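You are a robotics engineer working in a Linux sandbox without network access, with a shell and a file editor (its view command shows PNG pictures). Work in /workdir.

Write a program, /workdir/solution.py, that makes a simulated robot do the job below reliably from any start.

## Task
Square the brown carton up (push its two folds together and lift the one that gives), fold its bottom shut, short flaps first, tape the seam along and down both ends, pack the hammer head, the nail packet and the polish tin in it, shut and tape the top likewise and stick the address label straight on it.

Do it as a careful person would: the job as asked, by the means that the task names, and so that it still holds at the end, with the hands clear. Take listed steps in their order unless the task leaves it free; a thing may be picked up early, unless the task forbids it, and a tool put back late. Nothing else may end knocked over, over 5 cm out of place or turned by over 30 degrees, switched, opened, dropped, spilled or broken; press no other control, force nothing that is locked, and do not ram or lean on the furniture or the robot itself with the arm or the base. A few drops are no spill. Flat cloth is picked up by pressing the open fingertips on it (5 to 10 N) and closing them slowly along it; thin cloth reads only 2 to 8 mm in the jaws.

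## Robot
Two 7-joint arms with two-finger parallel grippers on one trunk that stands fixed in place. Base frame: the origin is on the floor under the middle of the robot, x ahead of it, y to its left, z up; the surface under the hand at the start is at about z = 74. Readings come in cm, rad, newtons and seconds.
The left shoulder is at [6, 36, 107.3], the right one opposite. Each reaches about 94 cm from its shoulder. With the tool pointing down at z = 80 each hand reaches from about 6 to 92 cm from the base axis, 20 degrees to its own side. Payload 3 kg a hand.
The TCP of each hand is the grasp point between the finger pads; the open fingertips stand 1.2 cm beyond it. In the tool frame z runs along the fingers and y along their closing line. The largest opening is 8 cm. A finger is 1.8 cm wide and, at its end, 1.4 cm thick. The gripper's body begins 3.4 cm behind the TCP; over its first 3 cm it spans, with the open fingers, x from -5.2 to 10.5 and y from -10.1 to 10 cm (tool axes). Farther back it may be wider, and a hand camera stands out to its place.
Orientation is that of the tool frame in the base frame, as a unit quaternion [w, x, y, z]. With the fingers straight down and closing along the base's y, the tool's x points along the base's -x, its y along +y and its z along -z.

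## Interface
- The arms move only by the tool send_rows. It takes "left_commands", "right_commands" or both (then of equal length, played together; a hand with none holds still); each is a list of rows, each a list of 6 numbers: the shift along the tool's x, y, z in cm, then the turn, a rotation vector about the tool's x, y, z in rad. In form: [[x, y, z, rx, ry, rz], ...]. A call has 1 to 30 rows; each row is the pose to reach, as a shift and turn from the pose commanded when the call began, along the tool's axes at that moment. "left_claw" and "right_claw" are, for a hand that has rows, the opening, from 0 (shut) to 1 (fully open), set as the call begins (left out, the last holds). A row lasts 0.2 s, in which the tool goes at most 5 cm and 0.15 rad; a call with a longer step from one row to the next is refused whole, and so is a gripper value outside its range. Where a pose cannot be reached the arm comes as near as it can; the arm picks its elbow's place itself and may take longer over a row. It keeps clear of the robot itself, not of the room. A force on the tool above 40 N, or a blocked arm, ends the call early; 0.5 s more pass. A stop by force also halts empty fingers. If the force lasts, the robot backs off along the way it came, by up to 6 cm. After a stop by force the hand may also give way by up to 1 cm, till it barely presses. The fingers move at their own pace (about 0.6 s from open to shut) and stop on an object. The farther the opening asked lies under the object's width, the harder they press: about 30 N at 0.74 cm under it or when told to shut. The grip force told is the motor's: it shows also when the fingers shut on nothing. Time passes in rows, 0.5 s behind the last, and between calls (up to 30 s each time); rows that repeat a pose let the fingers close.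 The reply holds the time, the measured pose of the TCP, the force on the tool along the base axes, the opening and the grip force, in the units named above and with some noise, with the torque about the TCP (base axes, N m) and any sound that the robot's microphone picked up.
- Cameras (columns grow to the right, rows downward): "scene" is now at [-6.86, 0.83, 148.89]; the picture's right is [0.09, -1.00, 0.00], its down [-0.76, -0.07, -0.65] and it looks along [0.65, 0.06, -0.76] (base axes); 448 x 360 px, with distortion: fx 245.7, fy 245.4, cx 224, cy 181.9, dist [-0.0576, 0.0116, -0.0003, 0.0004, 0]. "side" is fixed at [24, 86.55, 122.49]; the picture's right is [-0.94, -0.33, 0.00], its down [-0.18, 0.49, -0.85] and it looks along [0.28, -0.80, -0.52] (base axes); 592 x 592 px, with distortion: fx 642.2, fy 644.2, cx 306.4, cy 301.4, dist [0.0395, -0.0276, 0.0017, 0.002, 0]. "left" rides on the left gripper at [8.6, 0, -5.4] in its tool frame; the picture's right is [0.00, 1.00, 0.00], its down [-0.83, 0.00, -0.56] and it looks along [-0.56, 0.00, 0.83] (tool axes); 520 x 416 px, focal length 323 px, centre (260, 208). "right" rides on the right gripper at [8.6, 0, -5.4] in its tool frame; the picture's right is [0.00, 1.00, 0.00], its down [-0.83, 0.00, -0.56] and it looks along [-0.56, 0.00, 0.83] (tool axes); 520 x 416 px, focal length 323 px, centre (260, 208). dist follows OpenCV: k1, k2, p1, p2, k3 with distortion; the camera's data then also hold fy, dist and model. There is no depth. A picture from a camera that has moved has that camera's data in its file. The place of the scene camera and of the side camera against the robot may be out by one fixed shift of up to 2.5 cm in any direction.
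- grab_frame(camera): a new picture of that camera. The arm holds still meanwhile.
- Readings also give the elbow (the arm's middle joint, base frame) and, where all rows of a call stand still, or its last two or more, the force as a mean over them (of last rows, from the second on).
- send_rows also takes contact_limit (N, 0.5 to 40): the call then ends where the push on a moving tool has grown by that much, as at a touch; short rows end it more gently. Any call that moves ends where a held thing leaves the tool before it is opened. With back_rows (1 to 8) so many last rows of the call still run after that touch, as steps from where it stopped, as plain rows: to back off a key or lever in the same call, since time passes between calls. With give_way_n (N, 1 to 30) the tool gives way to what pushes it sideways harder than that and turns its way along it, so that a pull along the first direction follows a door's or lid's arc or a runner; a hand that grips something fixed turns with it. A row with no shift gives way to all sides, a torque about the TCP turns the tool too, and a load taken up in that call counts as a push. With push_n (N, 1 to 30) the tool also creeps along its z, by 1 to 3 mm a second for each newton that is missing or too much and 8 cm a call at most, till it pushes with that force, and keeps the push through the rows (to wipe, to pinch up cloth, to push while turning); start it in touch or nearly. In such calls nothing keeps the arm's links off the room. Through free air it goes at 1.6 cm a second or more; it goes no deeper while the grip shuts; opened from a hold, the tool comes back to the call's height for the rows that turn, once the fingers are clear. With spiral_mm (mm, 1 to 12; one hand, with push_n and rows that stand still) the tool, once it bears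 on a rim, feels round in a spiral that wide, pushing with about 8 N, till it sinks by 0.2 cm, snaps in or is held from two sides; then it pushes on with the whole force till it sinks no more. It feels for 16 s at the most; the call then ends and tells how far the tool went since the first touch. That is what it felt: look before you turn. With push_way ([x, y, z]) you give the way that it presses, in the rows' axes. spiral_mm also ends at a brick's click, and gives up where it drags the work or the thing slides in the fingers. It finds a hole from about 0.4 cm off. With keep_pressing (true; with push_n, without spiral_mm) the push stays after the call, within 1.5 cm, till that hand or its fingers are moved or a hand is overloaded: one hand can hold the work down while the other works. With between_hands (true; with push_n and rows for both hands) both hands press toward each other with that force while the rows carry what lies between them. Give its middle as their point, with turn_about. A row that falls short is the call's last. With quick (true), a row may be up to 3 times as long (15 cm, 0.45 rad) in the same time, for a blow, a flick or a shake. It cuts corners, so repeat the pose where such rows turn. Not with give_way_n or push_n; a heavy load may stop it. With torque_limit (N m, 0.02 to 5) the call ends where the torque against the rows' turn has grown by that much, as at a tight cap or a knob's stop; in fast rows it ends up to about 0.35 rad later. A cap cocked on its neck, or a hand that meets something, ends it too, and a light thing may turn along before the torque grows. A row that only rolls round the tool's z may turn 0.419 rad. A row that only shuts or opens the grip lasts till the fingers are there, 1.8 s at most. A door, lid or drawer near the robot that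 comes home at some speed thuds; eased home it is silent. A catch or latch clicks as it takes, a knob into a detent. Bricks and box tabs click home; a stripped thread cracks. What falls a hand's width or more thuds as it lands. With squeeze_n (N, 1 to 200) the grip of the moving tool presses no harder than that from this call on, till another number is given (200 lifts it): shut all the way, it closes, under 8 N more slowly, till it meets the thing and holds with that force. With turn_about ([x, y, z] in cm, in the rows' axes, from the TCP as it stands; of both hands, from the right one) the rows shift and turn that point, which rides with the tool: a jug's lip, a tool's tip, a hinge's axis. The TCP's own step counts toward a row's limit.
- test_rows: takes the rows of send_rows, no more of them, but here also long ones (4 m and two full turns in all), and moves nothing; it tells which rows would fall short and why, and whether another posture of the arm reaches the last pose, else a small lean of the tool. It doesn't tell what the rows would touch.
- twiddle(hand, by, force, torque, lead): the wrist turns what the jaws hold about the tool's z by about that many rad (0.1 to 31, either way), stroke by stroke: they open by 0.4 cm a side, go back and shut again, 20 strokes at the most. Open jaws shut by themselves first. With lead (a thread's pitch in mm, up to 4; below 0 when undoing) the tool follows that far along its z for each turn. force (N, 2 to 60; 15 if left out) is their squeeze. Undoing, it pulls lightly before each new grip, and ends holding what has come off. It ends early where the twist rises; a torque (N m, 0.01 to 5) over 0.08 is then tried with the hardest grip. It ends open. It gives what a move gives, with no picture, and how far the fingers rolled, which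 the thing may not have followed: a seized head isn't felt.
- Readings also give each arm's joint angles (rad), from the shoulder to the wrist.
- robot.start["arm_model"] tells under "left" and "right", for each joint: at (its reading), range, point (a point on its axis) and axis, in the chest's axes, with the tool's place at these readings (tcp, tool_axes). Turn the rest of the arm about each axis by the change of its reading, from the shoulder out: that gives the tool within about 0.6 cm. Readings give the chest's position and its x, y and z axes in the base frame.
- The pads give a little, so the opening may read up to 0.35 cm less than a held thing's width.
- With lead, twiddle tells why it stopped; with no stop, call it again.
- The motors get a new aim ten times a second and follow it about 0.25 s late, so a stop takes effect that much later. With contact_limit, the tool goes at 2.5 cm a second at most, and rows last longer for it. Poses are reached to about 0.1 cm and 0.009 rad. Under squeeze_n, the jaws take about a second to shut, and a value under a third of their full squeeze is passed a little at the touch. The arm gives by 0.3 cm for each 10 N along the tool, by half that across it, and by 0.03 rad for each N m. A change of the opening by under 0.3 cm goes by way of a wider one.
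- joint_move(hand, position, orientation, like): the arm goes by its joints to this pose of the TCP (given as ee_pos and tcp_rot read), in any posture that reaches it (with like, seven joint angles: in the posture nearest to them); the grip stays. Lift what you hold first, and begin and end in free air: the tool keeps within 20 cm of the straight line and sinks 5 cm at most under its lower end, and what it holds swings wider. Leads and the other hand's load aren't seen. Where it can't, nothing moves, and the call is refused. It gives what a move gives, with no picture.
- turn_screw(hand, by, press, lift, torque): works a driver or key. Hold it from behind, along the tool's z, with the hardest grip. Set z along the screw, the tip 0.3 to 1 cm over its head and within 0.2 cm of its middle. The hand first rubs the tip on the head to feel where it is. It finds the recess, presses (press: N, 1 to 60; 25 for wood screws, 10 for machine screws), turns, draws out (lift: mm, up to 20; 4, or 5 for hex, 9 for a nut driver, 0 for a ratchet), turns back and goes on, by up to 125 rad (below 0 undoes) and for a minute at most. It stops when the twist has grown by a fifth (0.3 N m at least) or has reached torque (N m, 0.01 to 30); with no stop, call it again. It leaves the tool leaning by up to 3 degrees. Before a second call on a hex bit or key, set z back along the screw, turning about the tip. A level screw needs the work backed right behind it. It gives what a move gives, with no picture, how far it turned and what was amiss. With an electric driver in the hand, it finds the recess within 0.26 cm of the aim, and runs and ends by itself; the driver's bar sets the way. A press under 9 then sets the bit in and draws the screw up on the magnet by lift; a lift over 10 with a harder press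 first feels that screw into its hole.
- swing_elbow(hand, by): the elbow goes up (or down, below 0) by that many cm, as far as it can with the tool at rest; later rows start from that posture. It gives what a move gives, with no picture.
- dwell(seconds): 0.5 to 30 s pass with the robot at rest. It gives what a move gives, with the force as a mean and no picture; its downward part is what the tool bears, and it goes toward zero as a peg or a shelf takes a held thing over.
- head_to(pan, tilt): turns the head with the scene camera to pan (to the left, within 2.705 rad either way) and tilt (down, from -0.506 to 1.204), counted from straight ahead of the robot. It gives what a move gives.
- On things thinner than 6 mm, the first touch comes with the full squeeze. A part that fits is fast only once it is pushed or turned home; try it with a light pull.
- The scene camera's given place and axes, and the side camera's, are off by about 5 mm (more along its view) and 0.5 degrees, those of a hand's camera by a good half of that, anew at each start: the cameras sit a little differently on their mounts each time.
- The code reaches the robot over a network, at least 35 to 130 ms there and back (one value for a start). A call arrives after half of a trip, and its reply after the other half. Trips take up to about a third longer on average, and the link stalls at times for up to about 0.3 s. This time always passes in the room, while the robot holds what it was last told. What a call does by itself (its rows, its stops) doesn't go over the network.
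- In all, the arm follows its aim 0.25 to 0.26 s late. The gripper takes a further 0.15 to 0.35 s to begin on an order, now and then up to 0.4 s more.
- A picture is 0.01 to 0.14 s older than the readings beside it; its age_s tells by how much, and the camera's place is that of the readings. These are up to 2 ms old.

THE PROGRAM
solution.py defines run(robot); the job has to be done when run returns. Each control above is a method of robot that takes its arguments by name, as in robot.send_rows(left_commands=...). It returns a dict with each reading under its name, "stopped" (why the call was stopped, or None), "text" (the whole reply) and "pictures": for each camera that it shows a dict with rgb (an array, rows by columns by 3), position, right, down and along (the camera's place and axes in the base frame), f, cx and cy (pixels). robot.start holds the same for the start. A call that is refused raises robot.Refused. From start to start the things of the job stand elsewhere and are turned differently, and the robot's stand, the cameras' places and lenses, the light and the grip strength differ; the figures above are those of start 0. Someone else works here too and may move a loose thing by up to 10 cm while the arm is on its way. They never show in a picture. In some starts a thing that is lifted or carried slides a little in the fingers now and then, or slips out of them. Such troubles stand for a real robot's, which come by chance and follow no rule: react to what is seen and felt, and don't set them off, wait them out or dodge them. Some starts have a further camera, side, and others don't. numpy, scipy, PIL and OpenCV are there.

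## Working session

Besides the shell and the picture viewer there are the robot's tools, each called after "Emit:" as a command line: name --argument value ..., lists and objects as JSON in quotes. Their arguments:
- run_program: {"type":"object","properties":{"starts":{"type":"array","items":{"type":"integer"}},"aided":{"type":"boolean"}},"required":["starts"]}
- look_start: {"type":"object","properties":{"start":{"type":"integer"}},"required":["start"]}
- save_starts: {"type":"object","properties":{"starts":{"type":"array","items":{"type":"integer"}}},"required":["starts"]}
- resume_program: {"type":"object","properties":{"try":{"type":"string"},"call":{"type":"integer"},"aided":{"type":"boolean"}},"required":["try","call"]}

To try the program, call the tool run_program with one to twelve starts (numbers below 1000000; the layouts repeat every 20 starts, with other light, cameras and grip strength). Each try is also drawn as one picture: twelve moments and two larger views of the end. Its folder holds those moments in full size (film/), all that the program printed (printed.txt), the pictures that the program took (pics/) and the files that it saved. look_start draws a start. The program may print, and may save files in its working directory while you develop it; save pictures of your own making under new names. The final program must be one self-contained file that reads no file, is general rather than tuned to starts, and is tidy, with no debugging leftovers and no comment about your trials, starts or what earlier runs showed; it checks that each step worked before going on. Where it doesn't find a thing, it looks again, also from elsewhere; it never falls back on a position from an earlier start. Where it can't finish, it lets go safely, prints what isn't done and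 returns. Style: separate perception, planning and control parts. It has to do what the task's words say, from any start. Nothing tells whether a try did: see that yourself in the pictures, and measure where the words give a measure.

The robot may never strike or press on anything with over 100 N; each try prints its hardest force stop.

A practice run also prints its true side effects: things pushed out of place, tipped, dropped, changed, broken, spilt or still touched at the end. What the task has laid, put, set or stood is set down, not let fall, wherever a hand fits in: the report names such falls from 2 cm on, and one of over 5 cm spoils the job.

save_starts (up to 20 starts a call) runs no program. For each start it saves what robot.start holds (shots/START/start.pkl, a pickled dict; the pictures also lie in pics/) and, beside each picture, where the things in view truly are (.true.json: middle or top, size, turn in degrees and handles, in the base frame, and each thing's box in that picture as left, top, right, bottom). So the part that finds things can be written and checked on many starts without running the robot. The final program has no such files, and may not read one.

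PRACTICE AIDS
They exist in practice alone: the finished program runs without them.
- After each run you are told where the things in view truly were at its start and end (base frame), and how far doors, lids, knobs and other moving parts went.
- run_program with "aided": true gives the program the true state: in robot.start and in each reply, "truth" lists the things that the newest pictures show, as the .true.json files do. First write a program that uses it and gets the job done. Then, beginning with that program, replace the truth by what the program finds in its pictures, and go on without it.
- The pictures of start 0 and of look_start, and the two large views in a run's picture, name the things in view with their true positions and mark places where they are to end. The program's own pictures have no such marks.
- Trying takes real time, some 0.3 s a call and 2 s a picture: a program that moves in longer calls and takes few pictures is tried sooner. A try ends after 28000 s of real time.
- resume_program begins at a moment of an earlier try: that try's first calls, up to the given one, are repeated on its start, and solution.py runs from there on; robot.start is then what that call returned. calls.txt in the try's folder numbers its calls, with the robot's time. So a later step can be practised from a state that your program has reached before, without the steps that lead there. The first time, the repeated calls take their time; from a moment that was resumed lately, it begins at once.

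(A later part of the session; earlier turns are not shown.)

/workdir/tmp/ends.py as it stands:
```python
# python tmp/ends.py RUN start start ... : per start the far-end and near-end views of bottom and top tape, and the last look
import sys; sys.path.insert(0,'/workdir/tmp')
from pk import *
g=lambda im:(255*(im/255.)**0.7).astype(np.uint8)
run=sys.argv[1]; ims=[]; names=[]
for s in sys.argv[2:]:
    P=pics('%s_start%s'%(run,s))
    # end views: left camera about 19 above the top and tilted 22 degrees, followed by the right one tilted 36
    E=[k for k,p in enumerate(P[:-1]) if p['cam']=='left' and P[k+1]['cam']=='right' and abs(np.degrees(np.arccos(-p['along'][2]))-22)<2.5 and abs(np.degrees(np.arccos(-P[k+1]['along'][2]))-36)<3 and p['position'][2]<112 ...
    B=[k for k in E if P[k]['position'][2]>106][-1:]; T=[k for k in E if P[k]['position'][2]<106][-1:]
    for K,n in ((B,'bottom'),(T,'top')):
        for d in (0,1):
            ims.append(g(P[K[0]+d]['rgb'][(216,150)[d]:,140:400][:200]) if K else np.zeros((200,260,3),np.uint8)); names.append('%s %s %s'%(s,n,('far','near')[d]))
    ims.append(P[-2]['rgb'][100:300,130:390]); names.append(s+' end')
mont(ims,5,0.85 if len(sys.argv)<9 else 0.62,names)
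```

```bash
cd /workdir && cp solution.py bak/solution_116.py && rm -rf bak/src_116 && cp -r src bak/src_116 && python tmp/ends.py 116 367 383 400 401 402 403 404 405 406 407 408 409; grep -n "def shut_long_flaps" -B45 -A28 src/f_job.py; grep -n -i "stop" runs/116_start406/calls.txt | cut -c1-250 | head; sed -n '330,470p' runs/116_start401/calls.txt | cut -c1-130; ls runs/116_start401/pics | tail -22
```

```text
410-        self.expected = replace(self.carton, frame=end)
411-        hands.go('left', *[start.toward(end, share).pose(flap_pinch(5.1)) for share in np.linspace(0, 1, 9)], swing=0.08, hold=2)
412-        hands.grip('left', 3.2, 4)
413-        self.look_at_carton()
414-        check(abs(self.carton.frame.yaw - end.yaw) < 10 and self.carton.frame.gap(end) < 3,
415-              'the carton did not turn with its flap')
416-
417-    def splay(self):
418-        """Bend the long flaps outward until they stay level, so that a hand can reach deep into the carton."""
419-        self.expected = replace(self.carton, bends=SPREAD)
420-        self.hands.travel(self.height, self.carton.frame, 4, **splaying_poses(10, 9))
421-        self.sweep(splaying_poses, (10, 6), (-10, 5.5), (-30, 5), *[(angle, 4.2) for angle in range(-50, -156, -15)])
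422-        self.hands.wait(10)
423-        self.sweep(splaying_poses, *[(angle, 4.5) for angle in range(-140, -49, 15)], (-40, 9))
424-        self.look_at_carton()
425-        check(max(self.carton.bends[:2]) < -70, 'the long flaps did not stay spread')
426-
427-    def fold_long_flaps(self, *which):
428-        """Raise the long flaps on the sides of some hands if they are spread, fold them and hold them down."""
429-        def raising(angle, reach, back=0.0):
430-            return {hand: drawn_back(raising_poses(angle, reach)[hand], back) for hand in which}
431-
432-        def folding(*key):
433-            return {hand: long_flap_poses(self.carton.stance, *key)[hand] for hand in which}
434-
435-        bends = dict(zip(SIDE, self.carton.bends))
436-        self.expected = replace(self.carton, bends=(*{**bends, **dict.fromkeys(which, AJAR[0])}.values(), AJAR[2]))
437-        start = min(bends[hand] for hand in which)
438-        if start < -50:
439-            # The fingers come in along their own slant, so that their tips pass well outside the flap's edge.
440-            self.hands.travel(self.height, self.carton.frame, 4, **raising(SPREAD[0], 8, back=4))
441-            self.sweep(raising, (SPREAD[0], 8),
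442-                       *[(angle, np.interp(angle, (-75, -40), (6.4, 5.5))) for angle in np.linspace(SPREAD[0], 8, 9)])
443-            self.hands.wait(5)
444-            self.sweep(raising, (-15, 5.5), (-35, 5.5), (-45, 8.5))
445-        start = np.clip(start, -20, 0) - 22
446-        self.hands.travel(self.height, self.carton.frame, 1.0, **folding(start, 9))
447-        self.sweep(folding, (start, 5.5))
448-        jammed = self.sweep(folding, (-10, 5.5), (15, 5), (30, 5), (45, 5), (60, 5), (75, 4.6), limits={'contact_limit': 16})
449-        check(not jammed, 'the long flaps catch on the short ones')
450-        self.sweep(folding, (85, 4.2), (93, 4))
451-        self.hands.wait(10)
452-        check(all(self.hands.load(hand) > 2.5 for hand in which if bends[hand] < 20), 'a long flap is not under the fingers')
453-        self.carton, self.expected = self.expected, None
454-
455:    def shut_long_flaps(self):
456-        """Fold both long flaps, and end with the left hand pressing on both, astride the seam."""
457-        hands, frame, stance = self.hands, self.carton.frame, self.carton.stance
458-
459-        def straddle(*key):
460-            return {'left': straddling_pose(stance, *key)}
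461-
462-        if self.carton.bends[0] < -50:
463-            # The contents keep the short flaps from being creased enough to stay level, so one hand holds them down.
464-            hands.travel(self.height, frame, FULL_OPENING, left=holding_pose(3))
465-            hands.go('left', holding_pose(-0.7), frame=frame, step=0.8)
466-            self.fold_long_flaps('right')
467-            hands.push(12, keep=True, right=[])
468-            hands.shift('left', (0, 1, 3), (0, 9, 10), frame=frame)
469-            self.fold_long_flaps('left')
470-        else:
471-            self.fold_long_flaps('left', 'right')
472-            hands.push(12, keep=True, right=[])
473-        hands.go('left', *[long_flap_poses(stance, *key)['left'] for key in ((60, 5), (30, 5), (0, 6), (-10, 8))],
474-                 frame=frame, step=1.0)
475-        hands.travel(frame.origin[2] + stance.top + 10, frame, STRADDLE_OPENING, **straddle(-10, 8))
476-        self.sweep(straddle, (-5, 6), (20, 5.2), (40, 5), (60, 4.5), (75, 4.2), (88, 3.8))
477-        self.pin()
478-        check(abs(frame.to_local(hands.pose('left')[0])[2] - straddle(90, 3.8)['left'][0][2]) < 0.7,
479-              'the long flaps do not lie flat')
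480-        hands.shift('right', (1, -1, 3), (3, -8, 8), frame=frame)
481-        self.carton = replace(self.carton, bends=SHUT)
482-
483-    def pin(self):
330 924.4 s send_rows
331 925.3 s swing_elbow
332 931.9 s send_rows
333 933.3 s send_rows
334 935.9 s send_rows
335 937.7 s send_rows
336 939.9 s send_rows
337 942.1 s send_rows
338 943.6 s send_rows
339 945.8 s send_rows
340 949.4 s send_rows
341 951.2 s send_rows
342 953.0 s send_rows
343 955.4 s send_rows
344 957.2 s send_rows
345 959.1 s send_rows
346 961.3 s send_rows
347 966.9 s send_rows
348 968.5 s send_rows
349 974.9 s send_rows
350 976.7 s send_rows
351 981.1 s send_rows
352 986.0 s send_rows
353 987.0 s send_rows
354 988.9 s send_rows
355 991.3 s send_rows
356 993.0 s send_rows
357 1000.2 s send_rows
358 1000.2 s grab_frame
359 1000.3 s grab_frame
360 1008.2 s send_rows
361 1008.3 s grab_frame
362 1008.4 s grab_frame
363 1010.2 s send_rows
364 1010.2 s grab_frame
365 1010.3 s grab_frame
366 1013.3 s send_rows
367 1013.4 s grab_frame
368 1013.5 s grab_frame
369 1016.5 s send_rows
370 1016.5 s grab_frame
371 1016.6 s grab_frame
372 1020.2 s send_rows
373 1020.3 s grab_frame
374 1020.4 s grab_frame
375 1022.8 s send_rows
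376 1022.9 s grab_frame
377 1023.0 s grab_frame
378 1026.0 s send_rows
379 1026.1 s grab_frame
380 1026.1 s grab_frame
381 1033.8 s send_rows
382 1035.6 s send_rows
383 1038.8 s send_rows
384 1040.4 s send_rows
385 1043.2 s send_rows
386 1043.2 s grab_frame
387 1043.3 s grab_frame
388 1052.5 s send_rows
389 1052.6 s grab_frame
390 1052.7 s grab_frame
391 1054.5 s send_rows
392 1054.5 s grab_frame
393 1054.6 s grab_frame
394 1057.6 s send_rows
395 1057.7 s grab_frame
396 1057.8 s grab_frame
397 1060.8 s send_rows
398 1060.9 s grab_frame
399 1060.9 s grab_frame
400 1064.5 s send_rows
401 1064.6 s grab_frame
402 1064.7 s grab_frame
403 1067.1 s send_rows
404 1067.2 s grab_frame
405 1067.2 s grab_frame
406 1070.2 s send_rows
407 1070.3 s grab_frame
408 1070.4 s grab_frame
409 1077.9 s send_rows
410 1079.7 s send_rows
411 1083.0 s send_rows
412 1084.5 s send_rows
413 1087.3 s send_rows
414 1087.4 s grab_frame
415 1087.5 s grab_frame
416 1096.3 s send_rows
417 1096.4 s grab_frame
418 1096.4 s grab_frame
419 1098.2 s send_rows
420 1098.4 s grab_frame
421 1098.5 s grab_frame
422 1101.5 s send_rows
423 1101.5 s grab_frame
424 1101.6 s grab_frame
425 1104.6 s send_rows
426 1104.7 s grab_frame
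427 1104.8 s grab_frame
428 1108.4 s send_rows
429 1108.4 s grab_frame
430 1108.5 s grab_frame
431 1110.9 s send_rows
432 1111.0 s grab_frame
433 1111.1 s grab_frame
434 1114.1 s send_rows
435 1114.1 s grab_frame
436 1114.2 s grab_frame
437 1121.5 s send_rows
438 1123.3 s send_rows
439 1126.6 s send_rows
440 1128.1 s send_rows
441 1130.9 s send_rows
442 1131.0 s grab_frame
443 1131.1 s grab_frame
444 1138.8 s send_rows
445 1138.8 s grab_frame
446 1138.9 s grab_frame
447 1140.7 s send_rows
448 1140.8 s grab_frame
449 1140.9 s grab_frame
450 1143.9 s send_rows
451 1143.9 s grab_frame
452 1144.0 s grab_frame
453 1147.0 s send_rows
454 1147.1 s grab_frame
455 1147.2 s grab_frame
456 1150.8 s send_rows
457 1150.8 s grab_frame
458 1150.9 s grab_frame
459 1153.3 s send_rows
460 1153.4 s grab_frame
461 1153.5 s grab_frame
462 1156.5 s send_rows
463 1156.6 s grab_frame
464 1156.7 s grab_frame
465 1164.7 s send_rows
466 1166.4 s send_rows
467 1169.7 s send_rows
468 1171.3 s send_rows
498_right.json
498_right.png
500_left.json
500_left.png
501_right.json
501_right.png
503_left.json
503_left.png
504_right.json
504_right.png
506_left.json
506_left.png
507_right.json
507_right.png
509_left.json
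509_left.png
510_right.json
510_right.png
512_left.json
512_left.png
513_right.json
513_right.png
```

View /workdir/runs/116_start401/film.png

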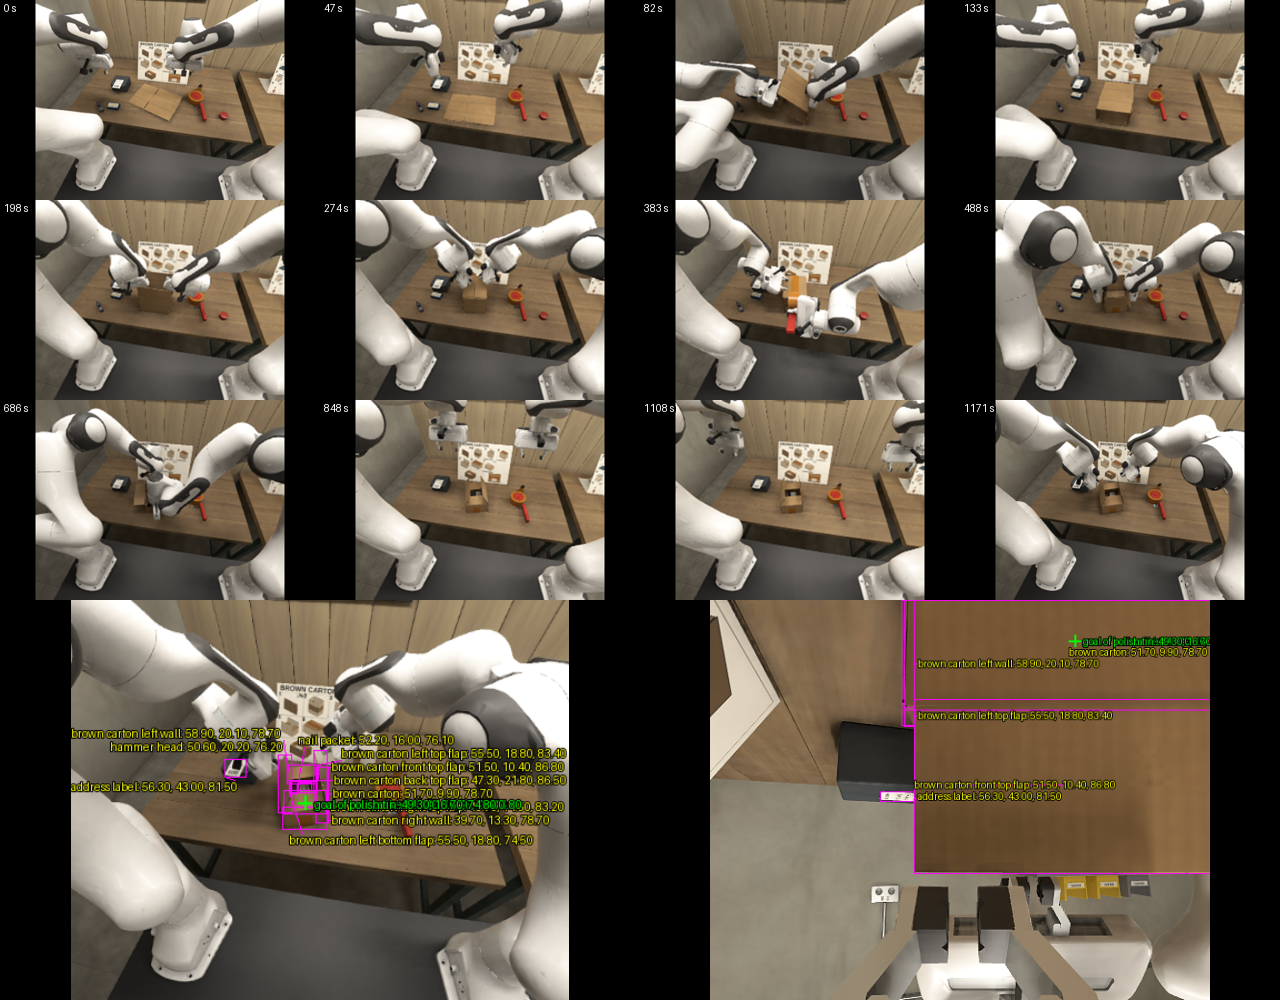

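View /workdir/tmp/m.png

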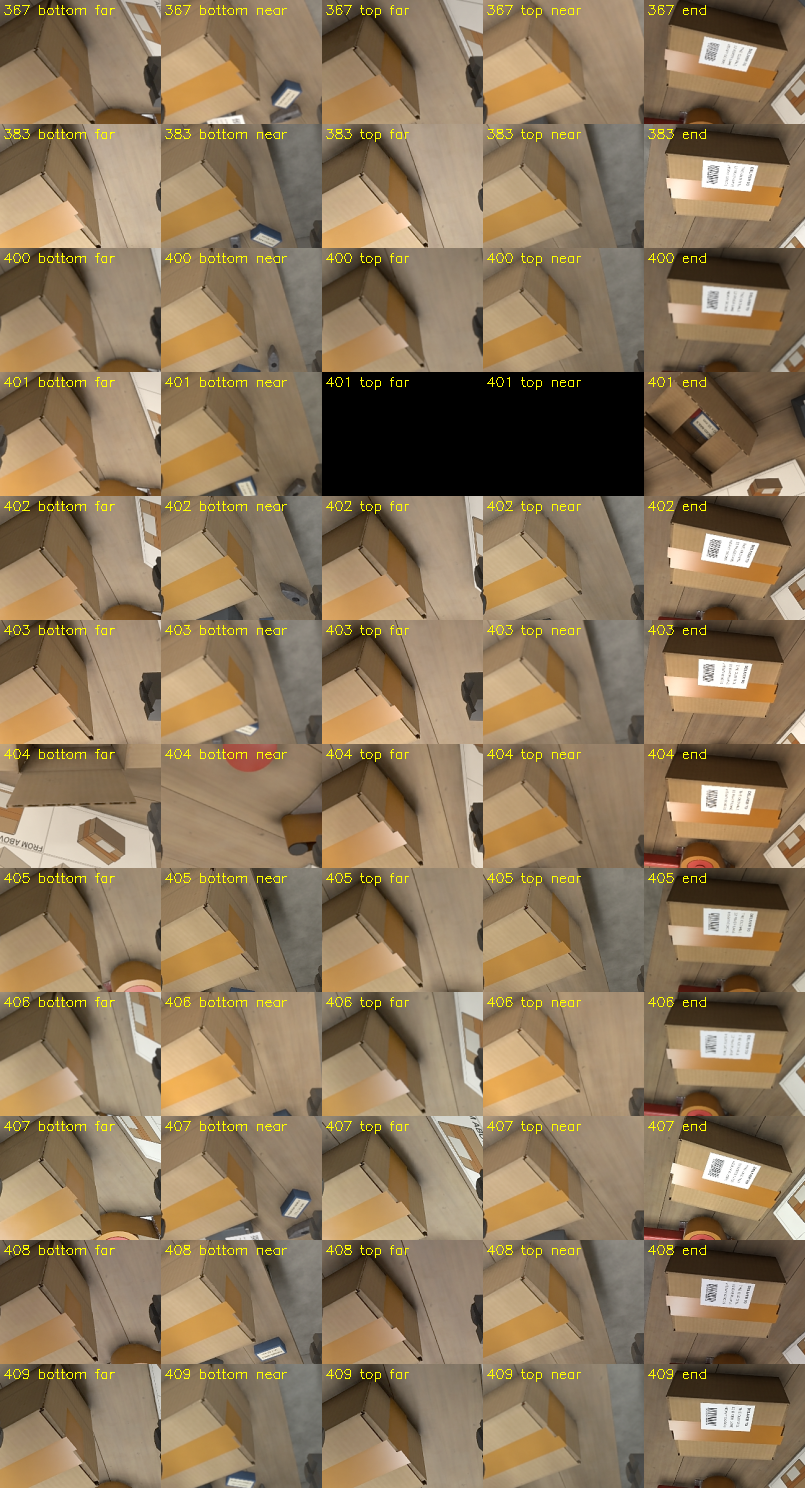

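```bash
cd /workdir && python - <<'EOF'
import glob, os, re, cv2, numpy as np
def sheet(run, lo, hi, out, cols=6, size=(260,208)):
    fs=[f for f in sorted(glob.glob(f'runs/{run}/pics/*.png')) if lo<=int(os.path.basename(f)[:3])<=hi]
    ims=[]
    for f in fs:
        im=cv2.resize(cv2.imread(f),size,interpolation=cv2.INTER_AREA); cv2.putText(im,os.path.basename(f)[:-4],(3,14),0,0.5,(0,255,255),1); ims.append(im)
    while len(ims)%cols: ims.append(np.zeros_like(ims[0]))
    cv2.imwrite(out,np.vstack([np.hstack(ims[i:i+cols]) for i in range(0,len(ims),cols)]))
    print(run,[os.path.basename(f)[:-4] for f in fs])
def nums(run):
    calls=[l.split() for l in open(f'runs/{run}/calls.txt') if 'grab_frame' in l]
    fs=[os.path.basename(f)[:-4] for f in sorted(glob.glob(f'runs/{run}/pics/*.png')) if not os.path.basename(f).startswith('000')]
    return [(int(c[0]),float(c[1]),f) for c,f in zip(calls[::-1],fs[::-1])][::-1]
a=nums('116_start401'); sel=[x for x in a if 318<=x[0]<=365]; print(sel)
sheet('116_start401',int(sel[0][2][:3]),int(sel[-1][2][:3]),'tmp/a.png',3,(480,384))
b=nums('116_start404'); sel=[x for x in b if 380<=x[1]<=790]; print(sel)
sheet('116_start404',int(sel[0][2][:3]),int(sel[-1][2][:3]),'tmp/b.png',7,(220,176))
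EOF
sed -n '300,358p' runs/116_start401/calls.txt | tr '\n' ';'; echo; ls runs/116_start406; grep -v "send_rows$\|grab_frame$\|dwell$" runs/116_start406/calls.txt
```

```text
[(323, 907.6, '368_right'), (325, 912.5, '370_right'), (358, 1000.2, '405_left'), (359, 1000.3, '406_right'), (361, 1008.3, '408_left'), (362, 1008.4, '409_right'), (364, 1010.2, '411_left'), (365, 1010.3, '412_right')]
116_start401 ['368_right', '370_right', '405_left', '406_right', '408_left', '409_right', '411_left', '412_right']
[(167, 489.2, '198_right'), (170, 496.7, '201_left'), (171, 496.8, '202_right'), (173, 500.7, '204_left'), (174, 500.8, '205_right'), (176, 503.7, '208_left'), (177, 503.8, '209_right'), (187, 536.2, '220_left'), (188, 536.2, '221_right'), (194, 565.4, '228_left'), (195, 565.5, '229_right'), (197, 577.4, '231_left'), (208, 602.5, '243_left'), (210, 606.7, '245_left'), (211, 606.8, '246_right'), (213, 614.9, '248_left'), (224, 638.7, '260_left'), (227, 644.8, '263_left'), (228, 644.8, '264_right'), (230, 651.2, '266_right'), (238, 666.3, '275_left'), (239, 666.3, '276_right'), (242, 675.6, '279_left'), (244, 679.3, '281_right'), (252, 695.3, '289_left'), (253, 695.4, '290_right'), (256, 704.9, '294_left'), (258, 708.6, '296_right'), (260, 712.4, '298_right'), (272, 745.8, '311_left'), (275, 751.0, '314_left'), (276, 751.0, '315_right'), (288, 787.7, '328_left'), (289, 787.7, '329_right')]
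116_start404 ['198_right', '201_left', '202_right', '204_left', '205_right', '208_left', '209_right', '220_left', '221_right', '228_left', '229_right', '231_left', '243_left', '245_left', '246_right', '248_left', '260_left', '263_left', '264_right', '266_right', '275_left', '276_right', '279_left', '281_right', '289_left', '290_right', '294_left', '296_right', '298_right', '311_left', '314_left', '315_right', '328_left', '329_right']
300 854.0 s grab_frame;301 854.0 s grab_frame;302 857.6 s send_rows;303 857.7 s grab_frame;304 857.8 s grab_frame;305 860.2 s send_rows;306 860.3 s grab_frame;307 860.4 s grab_frame;308 863.4 s send_rows;309 863.4 s grab_frame;310 863.5 s grab_frame;311 871.0 s send_rows;312 872.8 s send_rows;313 877.6 s send_rows;314 879.0 s send_rows;315 889.6 s dwell;316 891.2 s send_rows;317 894.8 s send_rows;318 898.4 s send_rows;319 902.0 s send_rows;320 903.6 s send_rows;321 904.9 s send_rows;322 907.5 s send_rows;323 907.6 s grab_frame;324 912.4 s send_rows;325 912.5 s grab_frame;326 914.0 s send_rows;327 916.6 s send_rows;328 918.6 s send_rows;329 922.2 s send_rows;330 924.4 s send_rows;331 925.3 s swing_elbow;332 931.9 s send_rows;333 933.3 s send_rows;334 935.9 s send_rows;335 937.7 s send_rows;336 939.9 s send_rows;337 942.1 s send_rows;338 943.6 s send_rows;339 945.8 s send_rows;340 949.4 s send_rows;341 951.2 s send_rows;342 953.0 s send_rows;343 955.4 s send_rows;344 957.2 s send_rows;345 959.1 s send_rows;346 961.3 s send_rows;347 966.9 s send_rows;348 968.5 s send_rows;349 974.9 s send_rows;350 976.7 s send_rows;351 981.1 s send_rows;352 986.0 s send_rows;353 987.0 s send_rows;354 988.9 s send_rows;355 991.3 s send_rows;356 993.0 s send_rows;357 1000.2 s send_rows;358 1000.2 s grab_frame;
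calls.txt
film
film.png
pics
printed.txt
solution.py
85 267.7 s joint_move
119 379.0 s joint_move
142 442.6 s swing_elbow
204 603.9 s joint_move
212 635.3 s joint_move
229 674.9 s joint_move
246 713.5 s joint_move
247 714.4 s joint_move
264 757.7 s joint_move
276 794.7 s joint_move
307 917.1 s joint_move
316 935.4 s swing_elbow
349 1023.9 s joint_move
360 1054.2 s joint_move
```

View /workdir/tmp/a.png

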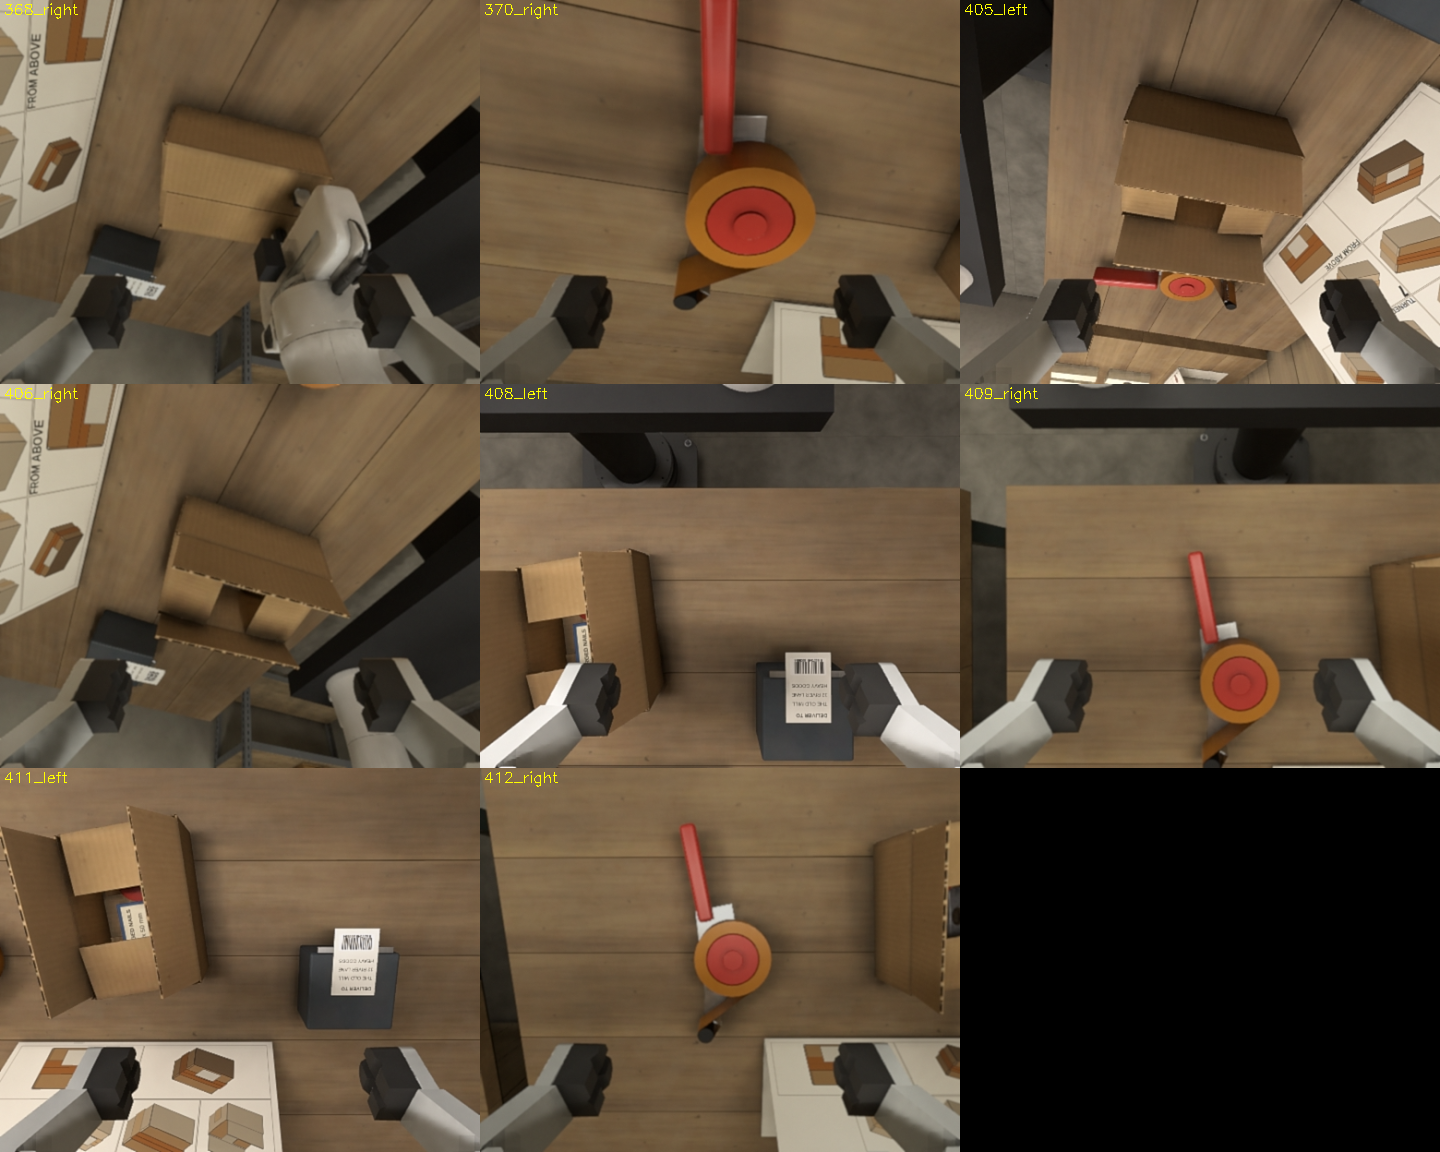

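View /workdir/tmp/b.png

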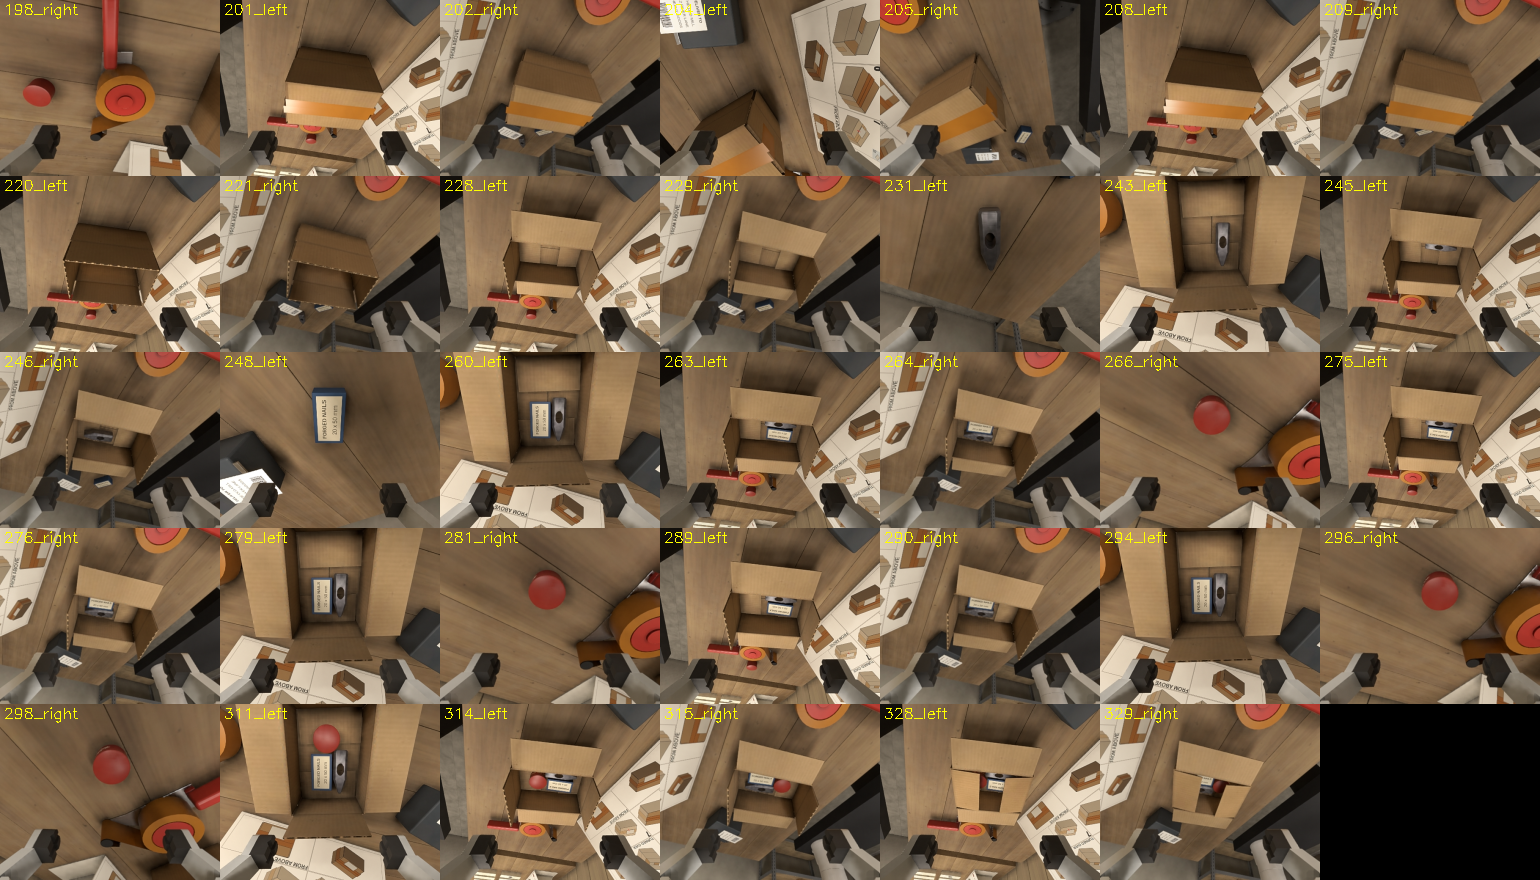

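```bash
cd /workdir && cmp solution.py runs/116_start409/solution.py && echo "identical to the tested file" && python -c "import solution; print(callable(solution.run))" && grep -nE "^(import|from) " solution.py; grep -nE "truth|\bopen\(|imwrite|imread|pickle|np\.(load|save)" solution.py; grep -n "print(" solution.py; cat runs/116_start*/printed.txt | grep -c "left the tool"; grep -l "left the tool" runs/116_start*/printed.txt
```

```text
identical to the tested file
True
7:import contextlib
8:import itertools
9:from dataclasses import dataclass, replace
11:import cv2
12:import numpy as np
13:from scipy import optimize
14:from scipy.spatial import ConvexHull
15:from scipy.spatial.transform import Rotation
2293:                print(f'Trying to {name}: {trouble}.')
2342:        print('Not done: ' + '; '.join(name for name, _ in steps) + '.')
11
runs/116_start367/printed.txt
runs/116_start400/printed.txt
runs/116_start401/printed.txt
runs/116_start403/printed.txt
runs/116_start404/printed.txt
runs/116_start409/printed.txt
```

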